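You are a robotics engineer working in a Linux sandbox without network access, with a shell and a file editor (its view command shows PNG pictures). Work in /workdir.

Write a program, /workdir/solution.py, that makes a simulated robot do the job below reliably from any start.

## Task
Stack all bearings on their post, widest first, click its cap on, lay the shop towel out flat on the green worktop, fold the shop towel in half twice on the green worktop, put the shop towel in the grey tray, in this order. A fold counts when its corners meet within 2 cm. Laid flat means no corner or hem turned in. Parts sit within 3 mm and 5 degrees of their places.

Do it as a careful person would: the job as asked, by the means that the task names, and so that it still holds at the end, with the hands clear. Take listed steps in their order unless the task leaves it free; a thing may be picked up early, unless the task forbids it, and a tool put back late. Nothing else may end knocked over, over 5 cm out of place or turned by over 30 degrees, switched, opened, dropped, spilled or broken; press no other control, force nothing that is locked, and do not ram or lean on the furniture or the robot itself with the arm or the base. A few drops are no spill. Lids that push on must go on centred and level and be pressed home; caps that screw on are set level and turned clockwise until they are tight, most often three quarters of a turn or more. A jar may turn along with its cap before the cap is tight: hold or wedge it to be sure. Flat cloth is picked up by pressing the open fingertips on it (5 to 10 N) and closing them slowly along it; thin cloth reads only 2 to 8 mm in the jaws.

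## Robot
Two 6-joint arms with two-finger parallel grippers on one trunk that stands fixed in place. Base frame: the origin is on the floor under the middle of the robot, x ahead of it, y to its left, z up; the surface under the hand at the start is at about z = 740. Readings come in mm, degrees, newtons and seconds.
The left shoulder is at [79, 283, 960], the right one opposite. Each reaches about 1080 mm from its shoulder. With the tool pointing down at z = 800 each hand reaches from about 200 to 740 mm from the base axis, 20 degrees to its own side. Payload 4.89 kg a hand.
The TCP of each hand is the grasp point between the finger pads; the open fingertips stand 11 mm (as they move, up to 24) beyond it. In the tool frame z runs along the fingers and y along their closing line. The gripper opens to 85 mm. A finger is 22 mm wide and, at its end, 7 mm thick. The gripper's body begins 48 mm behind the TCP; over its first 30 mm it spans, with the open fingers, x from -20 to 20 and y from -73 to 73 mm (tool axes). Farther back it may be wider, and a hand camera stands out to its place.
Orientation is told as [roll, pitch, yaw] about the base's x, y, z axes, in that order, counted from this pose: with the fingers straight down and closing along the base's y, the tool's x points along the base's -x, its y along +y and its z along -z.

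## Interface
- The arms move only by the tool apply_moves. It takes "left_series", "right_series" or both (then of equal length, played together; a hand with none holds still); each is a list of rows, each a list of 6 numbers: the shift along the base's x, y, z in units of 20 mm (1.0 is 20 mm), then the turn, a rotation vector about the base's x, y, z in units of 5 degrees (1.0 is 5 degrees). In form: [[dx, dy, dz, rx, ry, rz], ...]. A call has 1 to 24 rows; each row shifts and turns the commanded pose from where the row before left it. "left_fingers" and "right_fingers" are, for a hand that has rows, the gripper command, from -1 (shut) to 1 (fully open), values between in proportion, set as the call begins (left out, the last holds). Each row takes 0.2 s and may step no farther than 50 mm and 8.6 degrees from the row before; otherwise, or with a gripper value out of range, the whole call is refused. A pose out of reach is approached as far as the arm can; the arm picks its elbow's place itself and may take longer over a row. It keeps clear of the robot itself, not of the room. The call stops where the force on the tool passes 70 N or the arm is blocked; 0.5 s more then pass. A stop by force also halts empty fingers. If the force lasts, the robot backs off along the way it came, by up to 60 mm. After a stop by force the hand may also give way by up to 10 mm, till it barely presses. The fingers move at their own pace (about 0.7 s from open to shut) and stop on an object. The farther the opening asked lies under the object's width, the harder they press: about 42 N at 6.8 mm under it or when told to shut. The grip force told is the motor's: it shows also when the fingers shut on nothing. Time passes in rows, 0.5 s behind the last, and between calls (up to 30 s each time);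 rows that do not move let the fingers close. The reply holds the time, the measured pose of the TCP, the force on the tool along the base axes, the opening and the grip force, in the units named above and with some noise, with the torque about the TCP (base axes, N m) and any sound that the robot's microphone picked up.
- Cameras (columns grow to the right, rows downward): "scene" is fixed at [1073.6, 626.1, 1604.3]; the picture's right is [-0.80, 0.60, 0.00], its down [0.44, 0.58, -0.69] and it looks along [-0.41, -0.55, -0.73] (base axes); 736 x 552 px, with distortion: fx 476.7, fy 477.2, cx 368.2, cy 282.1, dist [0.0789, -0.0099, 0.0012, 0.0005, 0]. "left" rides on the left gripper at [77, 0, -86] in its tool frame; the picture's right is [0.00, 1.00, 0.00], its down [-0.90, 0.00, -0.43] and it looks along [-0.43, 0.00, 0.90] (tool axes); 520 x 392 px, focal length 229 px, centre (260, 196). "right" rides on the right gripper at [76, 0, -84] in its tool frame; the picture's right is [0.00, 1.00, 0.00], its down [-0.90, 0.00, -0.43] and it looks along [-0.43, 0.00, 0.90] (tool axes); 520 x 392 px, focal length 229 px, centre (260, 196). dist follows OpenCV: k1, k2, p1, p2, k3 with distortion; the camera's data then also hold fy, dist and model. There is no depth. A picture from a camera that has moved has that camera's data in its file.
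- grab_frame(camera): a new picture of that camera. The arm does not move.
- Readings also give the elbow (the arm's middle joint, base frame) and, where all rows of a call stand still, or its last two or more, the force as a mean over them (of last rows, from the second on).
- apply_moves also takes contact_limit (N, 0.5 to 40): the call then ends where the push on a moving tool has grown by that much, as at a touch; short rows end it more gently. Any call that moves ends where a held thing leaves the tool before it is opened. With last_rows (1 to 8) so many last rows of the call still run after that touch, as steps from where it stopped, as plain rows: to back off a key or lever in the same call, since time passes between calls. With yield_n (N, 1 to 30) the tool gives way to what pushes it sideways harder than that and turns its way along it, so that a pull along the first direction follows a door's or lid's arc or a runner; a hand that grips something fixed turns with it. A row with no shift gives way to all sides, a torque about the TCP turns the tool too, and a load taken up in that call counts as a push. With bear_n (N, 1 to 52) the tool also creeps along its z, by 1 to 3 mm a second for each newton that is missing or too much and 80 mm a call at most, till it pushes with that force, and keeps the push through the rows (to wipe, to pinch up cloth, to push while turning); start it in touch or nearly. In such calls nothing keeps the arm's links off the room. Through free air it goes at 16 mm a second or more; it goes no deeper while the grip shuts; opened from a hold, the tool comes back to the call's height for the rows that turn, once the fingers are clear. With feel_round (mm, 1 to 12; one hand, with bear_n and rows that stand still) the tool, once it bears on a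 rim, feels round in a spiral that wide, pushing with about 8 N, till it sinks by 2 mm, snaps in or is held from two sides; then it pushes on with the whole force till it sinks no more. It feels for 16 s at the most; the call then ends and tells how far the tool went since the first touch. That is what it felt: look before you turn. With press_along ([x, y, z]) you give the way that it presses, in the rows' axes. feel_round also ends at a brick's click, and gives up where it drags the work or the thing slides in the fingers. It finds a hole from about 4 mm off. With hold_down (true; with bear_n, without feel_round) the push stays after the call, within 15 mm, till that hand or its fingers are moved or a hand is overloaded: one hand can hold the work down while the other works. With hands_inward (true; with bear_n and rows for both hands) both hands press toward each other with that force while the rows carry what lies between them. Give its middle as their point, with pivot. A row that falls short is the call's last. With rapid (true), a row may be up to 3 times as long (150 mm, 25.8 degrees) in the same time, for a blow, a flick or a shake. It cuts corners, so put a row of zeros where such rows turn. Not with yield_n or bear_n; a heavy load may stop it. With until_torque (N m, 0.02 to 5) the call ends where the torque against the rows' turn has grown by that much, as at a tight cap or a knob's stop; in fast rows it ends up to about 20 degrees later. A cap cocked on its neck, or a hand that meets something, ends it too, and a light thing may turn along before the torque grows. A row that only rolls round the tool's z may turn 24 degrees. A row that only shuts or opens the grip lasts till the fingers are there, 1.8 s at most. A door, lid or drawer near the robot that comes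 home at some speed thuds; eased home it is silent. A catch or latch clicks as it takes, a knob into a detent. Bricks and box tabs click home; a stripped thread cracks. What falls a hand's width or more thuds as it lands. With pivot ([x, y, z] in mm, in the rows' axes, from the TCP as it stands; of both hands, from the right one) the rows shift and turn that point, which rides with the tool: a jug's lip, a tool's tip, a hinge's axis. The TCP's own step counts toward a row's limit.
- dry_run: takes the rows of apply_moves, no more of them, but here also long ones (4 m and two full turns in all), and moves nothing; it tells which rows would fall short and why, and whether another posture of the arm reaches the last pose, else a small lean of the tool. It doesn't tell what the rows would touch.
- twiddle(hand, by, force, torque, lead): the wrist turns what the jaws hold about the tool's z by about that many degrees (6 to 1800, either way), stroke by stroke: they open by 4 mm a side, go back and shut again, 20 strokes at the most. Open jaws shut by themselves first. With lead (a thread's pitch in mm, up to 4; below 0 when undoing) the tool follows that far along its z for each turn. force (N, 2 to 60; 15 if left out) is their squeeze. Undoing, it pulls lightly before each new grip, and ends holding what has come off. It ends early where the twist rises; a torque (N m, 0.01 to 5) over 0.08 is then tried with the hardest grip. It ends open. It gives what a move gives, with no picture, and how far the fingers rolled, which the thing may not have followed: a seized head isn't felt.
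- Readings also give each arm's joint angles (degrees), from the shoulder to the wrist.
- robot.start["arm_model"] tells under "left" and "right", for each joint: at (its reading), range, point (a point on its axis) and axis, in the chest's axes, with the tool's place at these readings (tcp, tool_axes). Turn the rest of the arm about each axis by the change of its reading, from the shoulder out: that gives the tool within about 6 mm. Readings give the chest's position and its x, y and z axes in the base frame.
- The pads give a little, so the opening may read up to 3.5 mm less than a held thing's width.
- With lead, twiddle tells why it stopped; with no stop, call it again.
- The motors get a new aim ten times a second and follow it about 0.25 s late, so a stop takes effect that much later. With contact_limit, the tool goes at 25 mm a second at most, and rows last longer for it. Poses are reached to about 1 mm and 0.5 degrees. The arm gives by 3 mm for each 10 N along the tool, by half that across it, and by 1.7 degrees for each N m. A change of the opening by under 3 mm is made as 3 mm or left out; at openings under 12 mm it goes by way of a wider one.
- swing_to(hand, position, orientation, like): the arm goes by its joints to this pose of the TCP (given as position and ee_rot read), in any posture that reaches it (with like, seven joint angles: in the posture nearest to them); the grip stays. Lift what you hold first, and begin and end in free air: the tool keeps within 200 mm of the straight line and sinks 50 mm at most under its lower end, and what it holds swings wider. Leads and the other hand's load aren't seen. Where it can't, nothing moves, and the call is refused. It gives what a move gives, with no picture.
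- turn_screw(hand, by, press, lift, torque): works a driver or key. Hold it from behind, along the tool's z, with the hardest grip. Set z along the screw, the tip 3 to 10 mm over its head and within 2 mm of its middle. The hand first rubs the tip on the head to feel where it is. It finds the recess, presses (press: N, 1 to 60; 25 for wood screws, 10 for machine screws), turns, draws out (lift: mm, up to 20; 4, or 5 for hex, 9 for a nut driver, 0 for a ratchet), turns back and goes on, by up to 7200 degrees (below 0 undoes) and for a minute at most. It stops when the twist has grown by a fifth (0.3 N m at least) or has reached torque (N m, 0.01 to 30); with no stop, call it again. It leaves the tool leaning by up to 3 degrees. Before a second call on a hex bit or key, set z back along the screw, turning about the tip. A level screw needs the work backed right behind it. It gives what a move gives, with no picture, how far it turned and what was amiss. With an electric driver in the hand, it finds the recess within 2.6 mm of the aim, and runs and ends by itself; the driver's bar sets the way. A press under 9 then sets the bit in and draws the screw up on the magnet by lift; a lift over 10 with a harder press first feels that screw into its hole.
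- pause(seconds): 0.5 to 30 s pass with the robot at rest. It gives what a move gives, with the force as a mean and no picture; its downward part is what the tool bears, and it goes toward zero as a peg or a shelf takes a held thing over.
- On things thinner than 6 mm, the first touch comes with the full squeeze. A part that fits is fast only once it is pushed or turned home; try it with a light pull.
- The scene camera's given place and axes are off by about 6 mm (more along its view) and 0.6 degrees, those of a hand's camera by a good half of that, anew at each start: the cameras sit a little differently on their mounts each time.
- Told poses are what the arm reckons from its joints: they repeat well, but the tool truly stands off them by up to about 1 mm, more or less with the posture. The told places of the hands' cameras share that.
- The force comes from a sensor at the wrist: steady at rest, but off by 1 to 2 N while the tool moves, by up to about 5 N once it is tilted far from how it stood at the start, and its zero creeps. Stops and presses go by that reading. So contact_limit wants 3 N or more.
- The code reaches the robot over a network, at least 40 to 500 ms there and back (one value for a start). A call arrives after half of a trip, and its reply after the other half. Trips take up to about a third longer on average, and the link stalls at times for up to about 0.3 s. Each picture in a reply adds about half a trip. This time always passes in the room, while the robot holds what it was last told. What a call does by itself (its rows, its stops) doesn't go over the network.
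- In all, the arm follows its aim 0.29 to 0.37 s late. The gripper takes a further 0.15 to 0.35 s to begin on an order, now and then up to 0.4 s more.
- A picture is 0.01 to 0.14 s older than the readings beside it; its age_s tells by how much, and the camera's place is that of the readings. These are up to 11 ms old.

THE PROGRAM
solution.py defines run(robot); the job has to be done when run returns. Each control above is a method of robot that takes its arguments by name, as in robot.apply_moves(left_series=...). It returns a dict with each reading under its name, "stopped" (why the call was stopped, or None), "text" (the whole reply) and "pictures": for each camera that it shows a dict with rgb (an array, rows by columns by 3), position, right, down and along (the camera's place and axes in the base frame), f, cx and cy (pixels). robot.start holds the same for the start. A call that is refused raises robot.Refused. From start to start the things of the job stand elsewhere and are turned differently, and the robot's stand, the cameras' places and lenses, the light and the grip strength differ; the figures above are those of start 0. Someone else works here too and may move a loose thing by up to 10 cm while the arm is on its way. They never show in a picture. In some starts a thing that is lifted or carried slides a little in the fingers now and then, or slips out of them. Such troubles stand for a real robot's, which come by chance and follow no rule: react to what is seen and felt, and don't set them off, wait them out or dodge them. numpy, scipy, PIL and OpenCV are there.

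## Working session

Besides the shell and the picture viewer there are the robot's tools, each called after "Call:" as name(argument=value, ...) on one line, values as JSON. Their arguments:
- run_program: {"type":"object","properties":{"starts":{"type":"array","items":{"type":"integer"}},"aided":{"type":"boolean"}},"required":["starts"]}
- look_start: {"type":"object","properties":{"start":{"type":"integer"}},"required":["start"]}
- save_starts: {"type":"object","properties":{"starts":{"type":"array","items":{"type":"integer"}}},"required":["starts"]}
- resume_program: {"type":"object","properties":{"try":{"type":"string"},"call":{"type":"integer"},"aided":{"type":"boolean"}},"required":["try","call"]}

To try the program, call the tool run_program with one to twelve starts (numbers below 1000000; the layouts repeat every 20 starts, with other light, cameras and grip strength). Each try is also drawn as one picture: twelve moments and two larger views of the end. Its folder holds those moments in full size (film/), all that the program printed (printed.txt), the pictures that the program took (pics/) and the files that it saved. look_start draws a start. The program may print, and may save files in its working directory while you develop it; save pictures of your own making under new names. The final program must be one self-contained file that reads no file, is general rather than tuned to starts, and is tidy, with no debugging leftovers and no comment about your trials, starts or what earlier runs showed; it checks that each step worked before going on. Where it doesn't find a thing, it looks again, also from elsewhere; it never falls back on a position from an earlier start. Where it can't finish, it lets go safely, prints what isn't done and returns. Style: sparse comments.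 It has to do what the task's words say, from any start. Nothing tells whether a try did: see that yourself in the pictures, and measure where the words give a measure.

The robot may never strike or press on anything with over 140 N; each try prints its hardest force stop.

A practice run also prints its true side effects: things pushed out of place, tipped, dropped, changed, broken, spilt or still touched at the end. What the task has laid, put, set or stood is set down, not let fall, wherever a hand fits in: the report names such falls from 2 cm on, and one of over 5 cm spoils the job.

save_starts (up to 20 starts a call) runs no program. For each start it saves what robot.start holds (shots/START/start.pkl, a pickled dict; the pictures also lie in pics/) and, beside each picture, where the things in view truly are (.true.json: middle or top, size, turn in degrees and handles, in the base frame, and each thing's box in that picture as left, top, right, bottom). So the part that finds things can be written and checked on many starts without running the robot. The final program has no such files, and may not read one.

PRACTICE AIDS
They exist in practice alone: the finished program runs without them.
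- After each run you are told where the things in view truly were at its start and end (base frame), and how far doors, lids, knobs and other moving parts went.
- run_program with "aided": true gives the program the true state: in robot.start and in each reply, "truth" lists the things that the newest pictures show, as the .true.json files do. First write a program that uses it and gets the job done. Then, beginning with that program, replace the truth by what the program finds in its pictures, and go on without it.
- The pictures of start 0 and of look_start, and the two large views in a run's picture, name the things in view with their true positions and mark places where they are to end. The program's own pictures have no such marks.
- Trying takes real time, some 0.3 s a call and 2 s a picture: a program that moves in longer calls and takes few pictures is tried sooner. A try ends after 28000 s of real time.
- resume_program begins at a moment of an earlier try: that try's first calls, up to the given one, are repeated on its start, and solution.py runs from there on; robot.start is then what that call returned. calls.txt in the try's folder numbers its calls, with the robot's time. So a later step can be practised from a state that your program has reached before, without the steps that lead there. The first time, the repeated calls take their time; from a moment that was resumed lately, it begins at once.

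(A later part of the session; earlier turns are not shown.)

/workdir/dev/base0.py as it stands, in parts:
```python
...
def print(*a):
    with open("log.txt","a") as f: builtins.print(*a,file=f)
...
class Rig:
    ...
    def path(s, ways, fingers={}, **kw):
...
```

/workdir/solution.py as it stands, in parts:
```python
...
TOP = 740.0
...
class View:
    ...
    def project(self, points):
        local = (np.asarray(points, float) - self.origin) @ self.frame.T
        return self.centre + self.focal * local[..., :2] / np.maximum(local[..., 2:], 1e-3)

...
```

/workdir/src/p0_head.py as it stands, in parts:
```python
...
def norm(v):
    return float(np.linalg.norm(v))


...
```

View /workdir/pics/m.png

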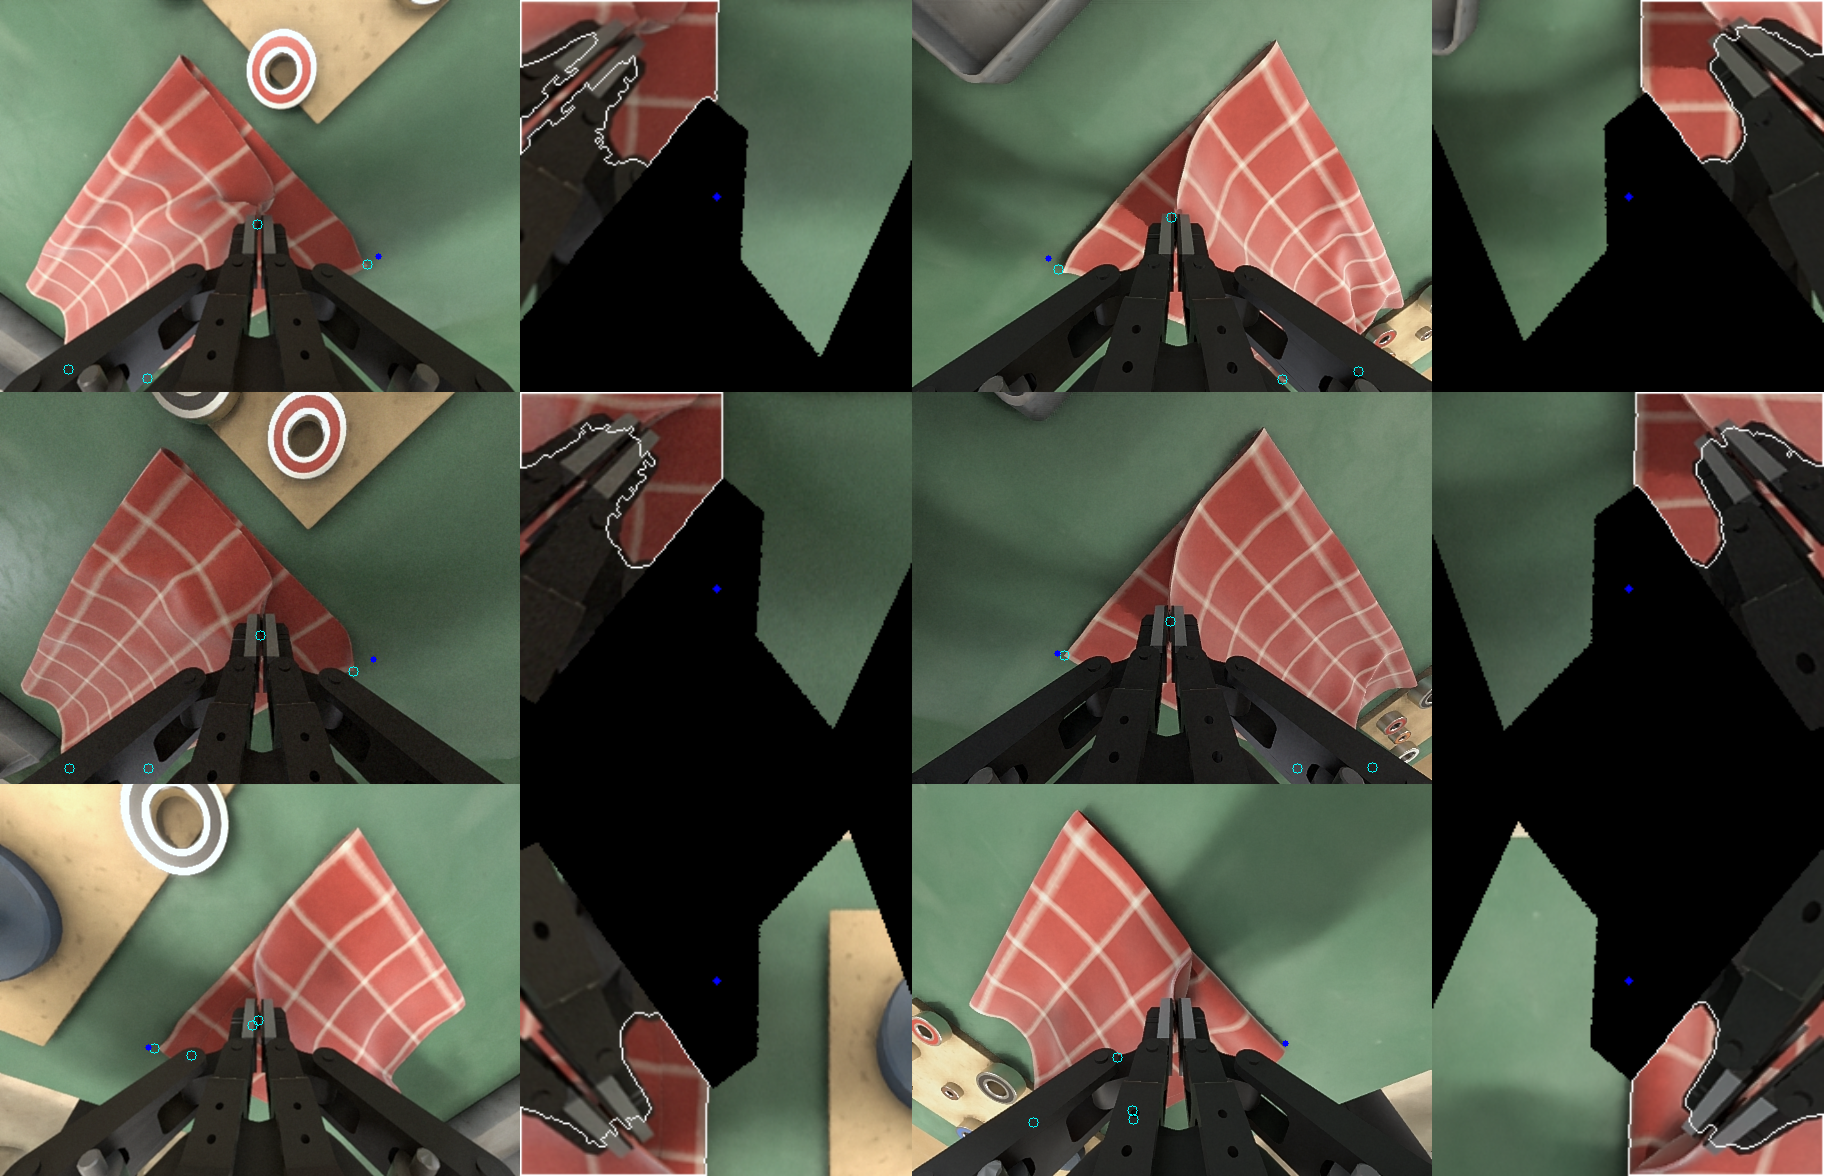

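```bash
cd /workdir; cat > dev/t_smooth.py <<'E'
import sys,re,ast,numpy as np
for R in sys.argv[1:]:
    prev=None; sm=[]; out=[]
    for l in open(R+'/log.txt'):
        if l.startswith('FLAT'): break
        if l.startswith('smooth'): sm.append([float(x) for x in re.findall(r'-?\d+\.?\d*',l)[:3]])
        m=re.match(r'\s*TRUE survey (\[\[.*\]\])',l)
        if m:
            C=np.array(ast.literal_eval(m[1]),float)-(0,0,741)
            for x,y,b in sm:
                i=np.linalg.norm(prev[:,:2]-(x,y),axis=1).argmin()
                def d(C):
                    u=C[i,:2]-C[(i+2)%4,:2]; return np.linalg.norm(u)
                out.append('%s b%2d z%2d>%2d d%4d>%4d'%('E' if i%2 else 's',b,prev[i,2],C[i,2],d(prev)-566,d(C)-566))
            prev,sm=C,[]
    print(R[-11:],' | '.join(out))
E
python dev/t_smooth.py runs/03[012]_start*
```

```text
/030_start0 s b 4 z12>10 d -21> -19 | E b13 z17>14 d -42> -25
/030_start1 E b16 z 0> 0 d -56> -44 | s b 4 z 3> 2 d -14> -15 | E b 6 z10> 9 d -56> -44 | E b22 z22>20 d -48> -36 | s b 2 z 9> 9 d -13> -17 | E b14 z14> 6 d -35> -31 | s b 1 z 8> 5 d -10>  -8 | E b28 z 0> 0 d -61> -53 | s b 3 z13> 8 d -14> -10 | E b 9 z11> 9 d -61> -53 | E b16 z15>19 d -80> -38 | s b 1 z11> 7 d -13>  -9
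030_start12 E b21 z 0> 0 d -94> -81 | E b22 z13>18 d -94> -81 | s b 5 z 0> 0 d -15> -13 | E b20 z17>21 d -51> -29 | E b 3 z 0> 0 d -51> -29 | s b 4 z17> 5 d -21> -12
030_start15 E b21 z 0> 0 d -51> -58 | E b15 z12>11 d -51> -58 | s b 5 z11>19 d -27> -37 | E b17 z22>14 d -95> -86 | s b 3 z 4> 5 d -25> -41 | E b17 z20>25 d -95> -86 | E b16 z14>11 d -66> -71 | s b 7 z15>20 d -35> -37 | E b17 z 0> 0 d -56> -42 | s b 8 z 0> 0 d -34> -36 | E b 9 z 4> 4 d -56> -42
030_start16 E b18 z 0> 1 d -39> -48 | E b 6 z 0> 0 d -39> -48 | s b 1 z15> 4 d -17> -13 | E b22 z13>19 d -70> -33 | E b17 z17>17 d -70> -33 | s b 7 z 0> 0 d -13> -13
030_start17 s b 9 z 0> 0 d -28> -22 | E b 9 z 0> 0 d -35> -23 | s b 2 z 9> 7 d -10>  -9 | E b22 z17>13 d -55> -29
/030_start2 E b11 z12>11 d -29> -17 | s b 4 z10> 2 d -22> -20
/030_start3 
/030_start4 E b16 z15>15 d -39> -25 | s b 6 z 0> 0 d -13> -13
/030_start5 E b16 z12> 7 d -33> -20 | s b 2 z10> 6 d -12>  -8
/030_start8 E b 8 z11>11 d -26> -19 | s b 4 z10> 7 d -10>  -8
/030_start9 E b17 z 0> 0 d -41> -25 | s b17 z 3> 0 d -87> -45 | E b24 z16>17 d -47> -24 | s b 7 z26> 8 d -36> -17 | E b20 z 0> 0 d -57> -60 | s b 4 z 0> 0 d -10> -12 | E b15 z12>12 d -57> -60 | E b18 z11>19 d -61> -41 | s b 4 z10> 8 d -17> -22 | E b20 z 0> 0 d -61> -41 | E b14 z13>15 d -45> -40 | s b 5 z 0> 0 d -10> -12 | E b19 z 3> 0 d -45> -40 | E b17 z19>16 d -39> -27 | E b 9 z 4> 4 d -39> -27 | s b 6 z17>11 d -24> -17
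/031_start0 E b20 z11>19 d -51> -34 | s b 0 z11> 8 d -24> -22 | s b 5 z 0> 0 d -14> -14 | E b13 z19>11 d -39> -19
031_start16 E b22 z19>20 d -49> -18 | s b 0 z 9> 3 d -19> -17
031_start17 s b 9 z 0> 0 d -24> -37 | E b 9 z 0> 0 d -33> -36 | E b13 z19>15 d -63> -46 | s b 1 z 7> 3 d -11> -12 | E b22 z14>19 d -63> -46 | E b18 z 0> 0 d -45> -38 | s b 3 z 0> 0 d -17> -16 | E b14 z 7> 0 d -45> -38 | E b25 z20>17 d -60> -33 | s b 4 z 6> 6 d -23> -46
031_start19 E b11 z22>21 d -49> -31 | E b15 z13> 7 d -49> -31 | s b 4 z11> 8 d -22> -19
/031_start2 E b12 z14>13 d -28> -15 | s b 5 z 9> 1 d -18> -15
031_start23 
031_start27 
031_start35 
/031_start4 E b23 z13>18 d -50> -27 | s b 5 z 0> 0 d -14> -14
/031_start5 E b17 z17>15 d -51> -32 | s b 0 z14>10 d -32> -20
/031_start8 E b12 z 0> 0 d -34> -31 | s b14 z13> 0 d -70> -40 | s b 3 z10> 8 d -32> -31 | E b23 z28>14 d -57> -23
/031_start9 E b 7 z15>20 d -47> -38 | s b 2 z17> 0 d -24> -17 | E b21 z 0> 1 d -62> -54 | E b13 z14>14 d -62> -54 | s b 3 z 9> 6 d -16> -14 | E b21 z12>19 d -44> -24 | E b 3 z 0> 0 d -44> -24 | s b 4 z 9> 6 d -15> -12
032_start40 s b 4 z 1> 0 d -17> -15 | E b10 z12>12 d -27> -21
032_start41 s b 5 z 6> 3 d -14> -13 | E b14 z17>15 d -49> -31
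032_start42 s b 6 z 2> 0 d  -7>  -7 | E b 6 z 0> 0 d -27> -27
032_start43 s b 7 z20>11 d -36> -25 | E b12 z20>18 d -33> -22
032_start44 E b23 z12>18 d -48> -26 | s b 6 z 0> 0 d -14> -14
032_start46 E b15 z14>16 d -35> -21 | s b 0 z13> 1 d -13>  -8
032_start47 E b19 z14> 8 d -29> -13 | s b 5 z15>11 d -17> -14
032_start50 E b 6 z11> 4 d -25> -20 | s b 2 z 0> 0 d -14> -16 | E b12 z 0> 0 d -45> -23 | E b15 z16>16 d -45> -23 | s b 4 z 5> 2 d -12>  -9
032_start51 E b22 z11>19 d -46> -21 | s b 3 z13> 8 d -29> -25
032_start52 E b37 z 0> 0 d -94>-126 | s b 6 z14> 6 d -20> -20 | E b15 z12>12 d -94>-126
032_start54 s b 7 z 0> 0 d  -8>  -5 | E b15 z 8> 8 d -34> -24 | E b13 z 4> 4 d -61> -28 | E b21 z12>18 d -61> -28 | s b 3 z 9> 8 d -12> -11
032_start58 E b 9 z11>12 d -26> -20 | s b 7 z23> 5 d -23>  -9 | s b10 z 9> 7 d -18> -15 | E b11 z15>13 d -39> -29 | E b12 z11> 9 d -19> -15 | s b 3 z18> 6 d -21> -13 | E b 6 z 0> 0 d -19> -15
```

```bash
cd /workdir
cat > dev/t_drawpic.py <<'E'
import sys,pickle,cv2,glob,numpy as np
g={}; exec(open('/workdir/solution.py').read(),g)
rows=[]
for R in sys.argv[1:]:
    for k in (0,1):
        row=[]
        for f in sorted(glob.glob(R+'/draw_*.pkl'))[:4]:
            d,T=pickle.load(open(f,'rb')); pic,tool,o=d['views'][k]; v=g['View'](pic,tool,o)
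            if k==0:
                c=v.project(np.array(T['shop towel'].get('centre',T['shop towel'].get('middle')),float)).astype(int); c=np.clip(c,(80,60),(440,332))
                im=cv2.resize(v.rgb[c[1]-60:c[1]+60,c[0]-80:c[0]+80],(440,330),interpolation=cv2.INTER_CUBIC)
            else: im=cv2.resize(v.rgb,(440,330))
            row.append(im)
        rows.append(np.hstack(row))
cv2.imwrite('/workdir/pics/m.png',np.vstack(rows)[...,::-1])
E
python dev/t_drawpic.py runs/032_start50 runs/032_start40
```

```text
(no output)
```

View /workdir/pics/m.png

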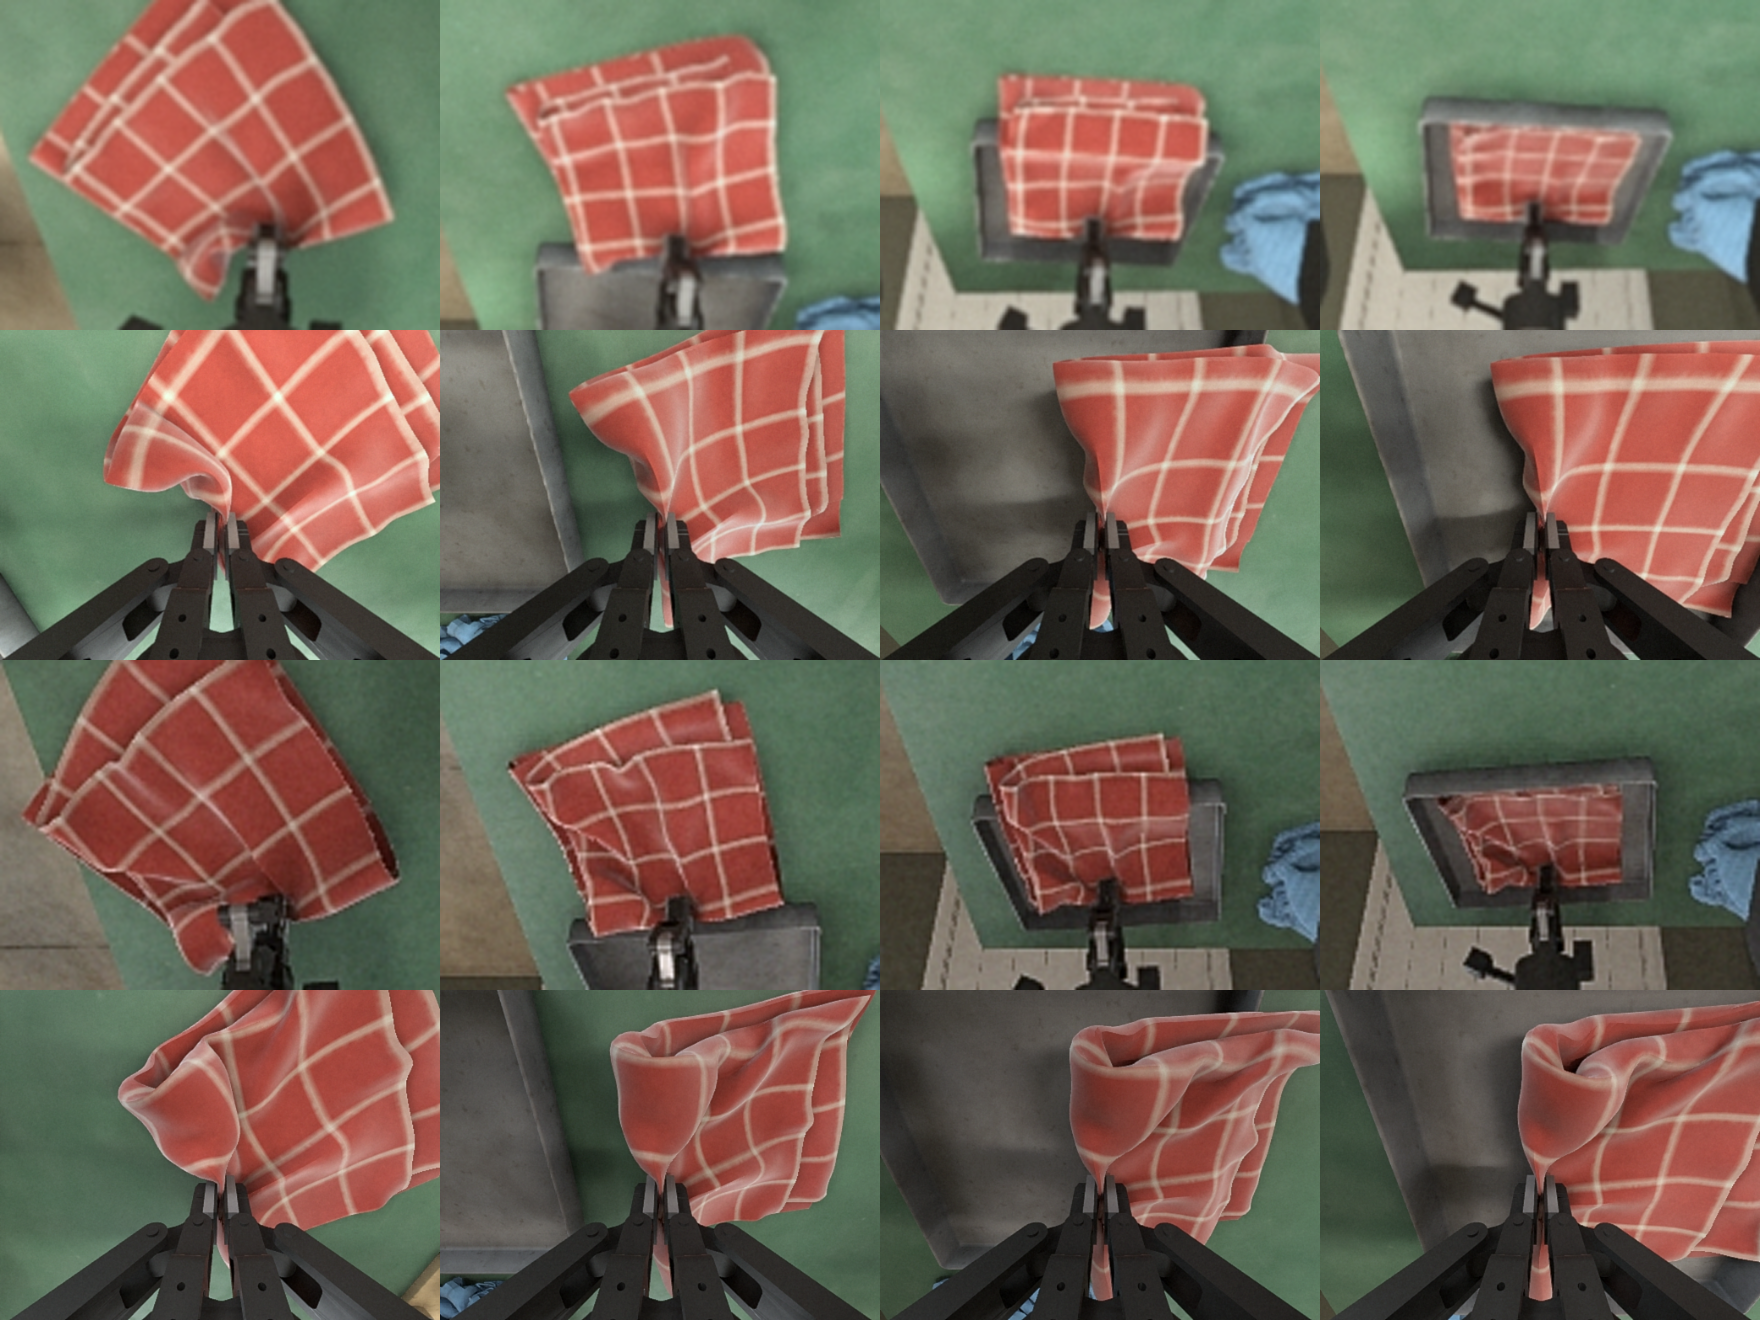

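```bash
cd /workdir
cat > dev/t_f2pic.py <<'E'
import sys,pickle,cv2,glob,os,numpy as np
rows=[]
for R in sys.argv[1:]:
    L=sorted(glob.glob(R+'/landed_*.pkl'))[-1]; t=os.path.getmtime(L)
    d,T=pickle.load(open(L,'rb'))
    S=[f for f in sorted(glob.glob(R+'/survey_*.pkl')) if 0.2<pickle.load(open(f,'rb'))[1]['shop towel']['lies_open']<0.3 and int(f[-6:-4])>3][0]
    e,_=pickle.load(open(S,'rb'))
    rows.append(np.hstack([cv2.resize(v[0]['rgb'],(460,346)) for v in d['views']+e['views'][:2]]))
cv2.imwrite('/workdir/pics/m.png',np.vstack(rows)[...,::-1])
E
python dev/t_f2pic.py runs/032_start{40,51,50,54}
```

```text
(no output)
```

View /workdir/pics/m.png

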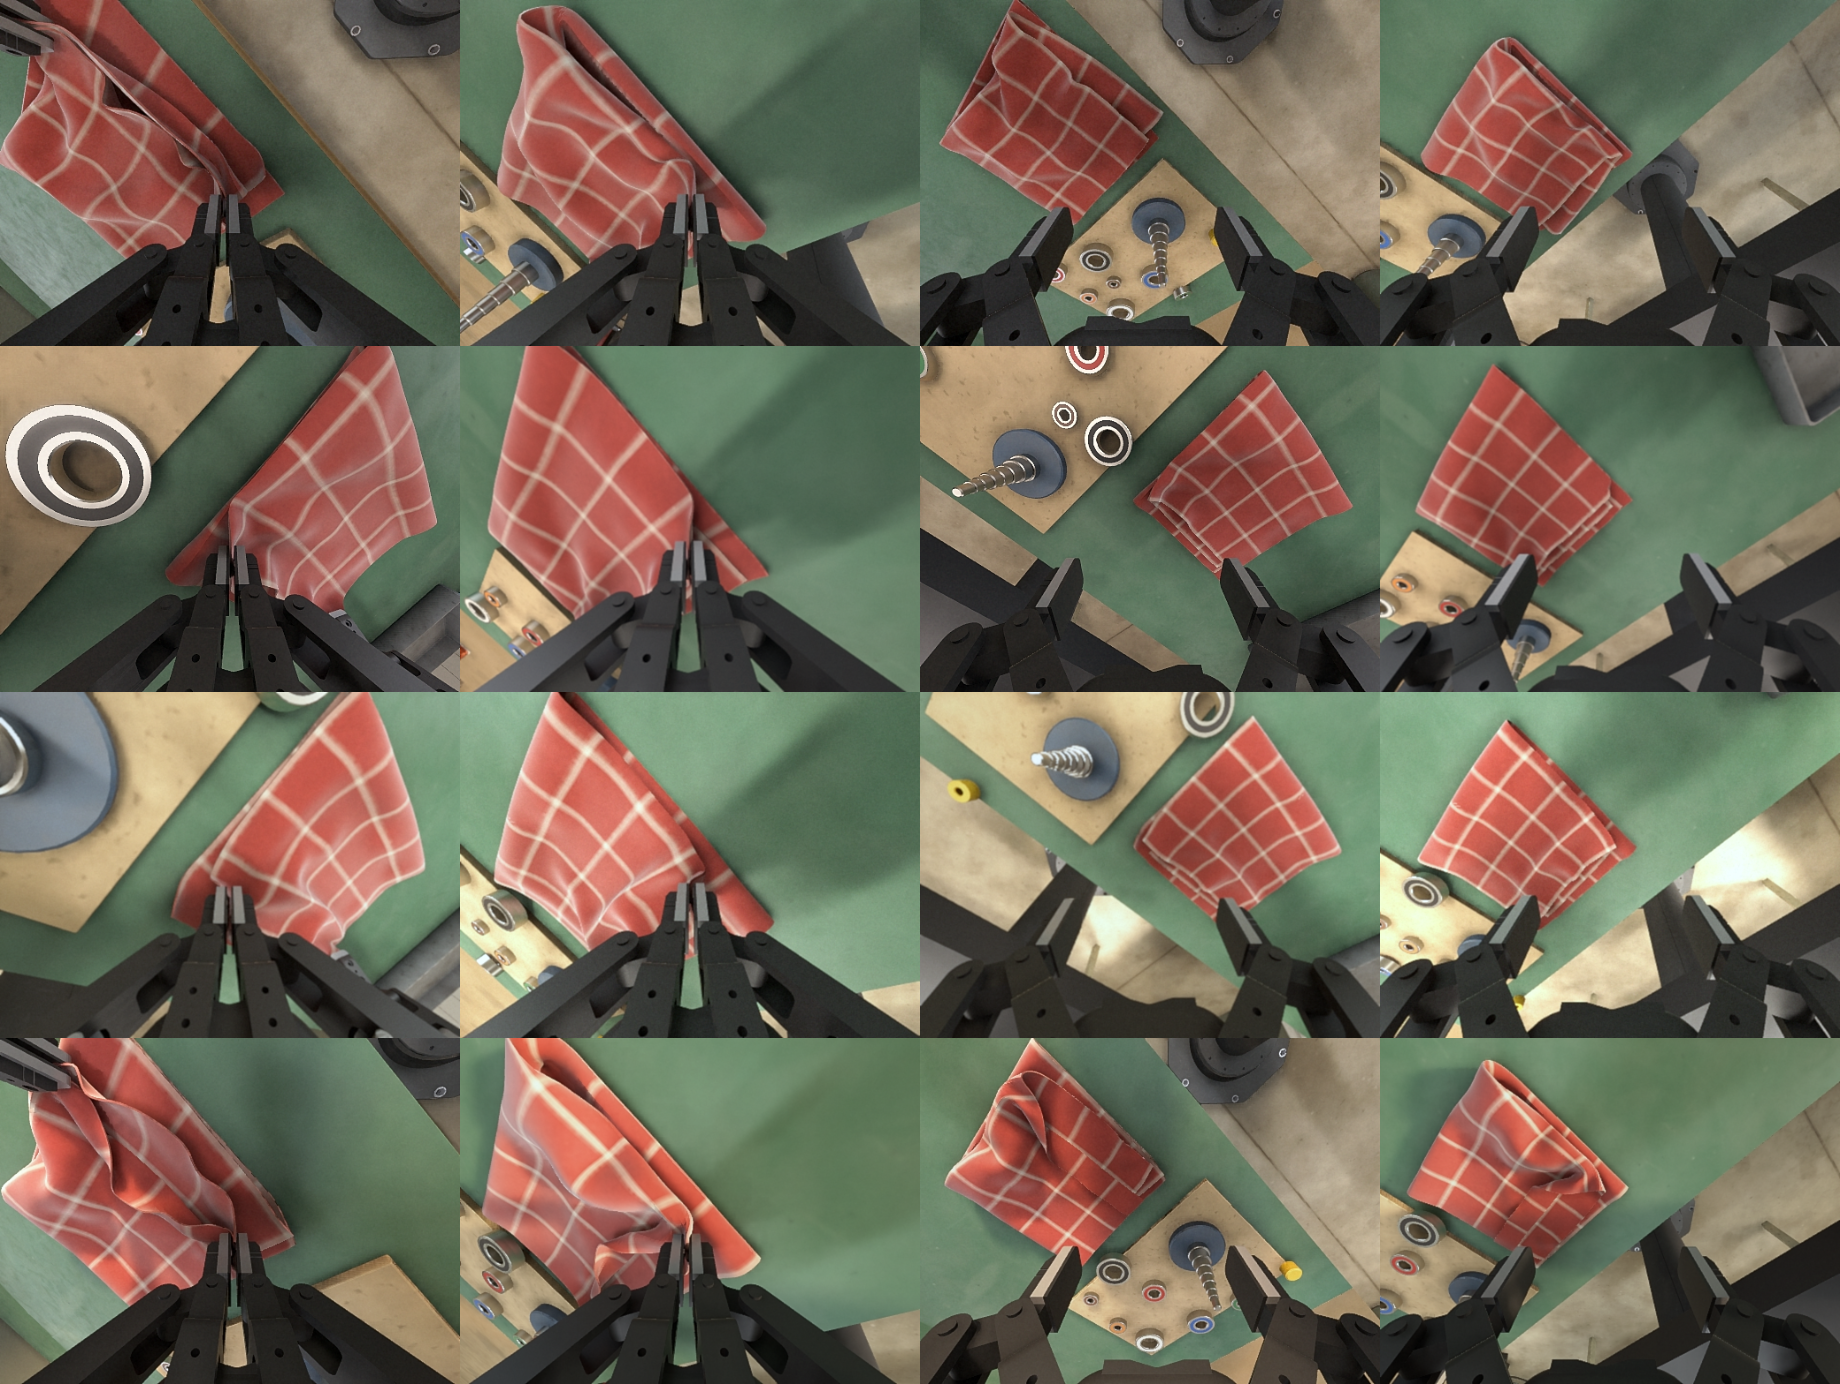

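```bash
cd /workdir && wc -l src/*.py && ls dev runs | head -150
```

```text
  112 src/p0_head.py
  131 src/p1_rig.py
  202 src/p2_view.py
  315 src/p3_parts.py
  389 src/p4_stack.py
  152 src/p5_cloth.py
  189 src/p6_towel.py
  176 src/p7_flat.py
  225 src/p8_fold.py
   30 src/p9_main.py
 1921 total
dev:
base0.py
build.sh
bx.sh
crop.py
dbg.py
exp2.py
exp3.py
exp_common.py
fake.py
layouts.py
lg.sh
load.py
m10.py
m11.py
m12.py
m13.py
m14.py
m15.py
m20.py
m21.py
m30.py
m40.py
m41.py
m42.py
m43.py
m44.py
m50.py
m51.py
m52.py
m53.py
m8.py
m9.py
main_exp4.py
mont.py
mounts.pkl
old2_p6.py
old3_p6.py
old4_p5.py
old4_p6.py
old4_p7.py
old4_p8.py
old_p3.py
old_p5.py
old_p6.py
pics_at.py
smoke.py
smoke2.py
src_ctx10a
src_ctx11a
src_ctx7
src_ctx8
src_ctx9a
t_after.py
t_bench.py
t_blunt.py
t_cal.py
t_cap.py
t_cap2.py
t_cap3.py
t_cap4.py
t_cap5.py
t_cap6.py
t_close.py
t_cloth.py
t_corner.py
t_corners.py
t_cq.py
t_draw.py
t_drawpic.py
t_ends.py
t_f2pic.py
t_fing.py
t_fold2.py
t_fold3.py
t_fold4.py
t_fold5.py
t_frame.py
t_gap.py
t_kind.py
t_moved.py
t_open.py
t_part.py
t_pk.py
t_ring.py
t_seal.py
t_seen.py
t_seq.py
t_smooth.py
t_spot.py
t_stripe.py
t_tgt.py
t_tray.py
t_tray2.py
t_tray3.py
t_via.py
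t_wb.py
t_zoom.py

runs:
002_start10
003_start1
003_start14
003_start4
004_start1
004_start4
005_start0
005_start12
005_start13
005_start16
005_start18
005_start2
005_start5
005_start9
006_start16
007_start0
007_start13
007_start16
007_start2
007_start5
007_start9
008_start9
009_start0
010_start3
011_start0
011_start12
011_start16
011_start18
011_start3
011_start9
012_start9
013_start0
013_start12
013_start16
013_start18
013_start3
013_start9
014_start16
015_start16
016_start0
016_start9
017_start10
017_start18
017_start5
018_start16
019_start16
020_start16
021_start0
021_start12
021_start15
```

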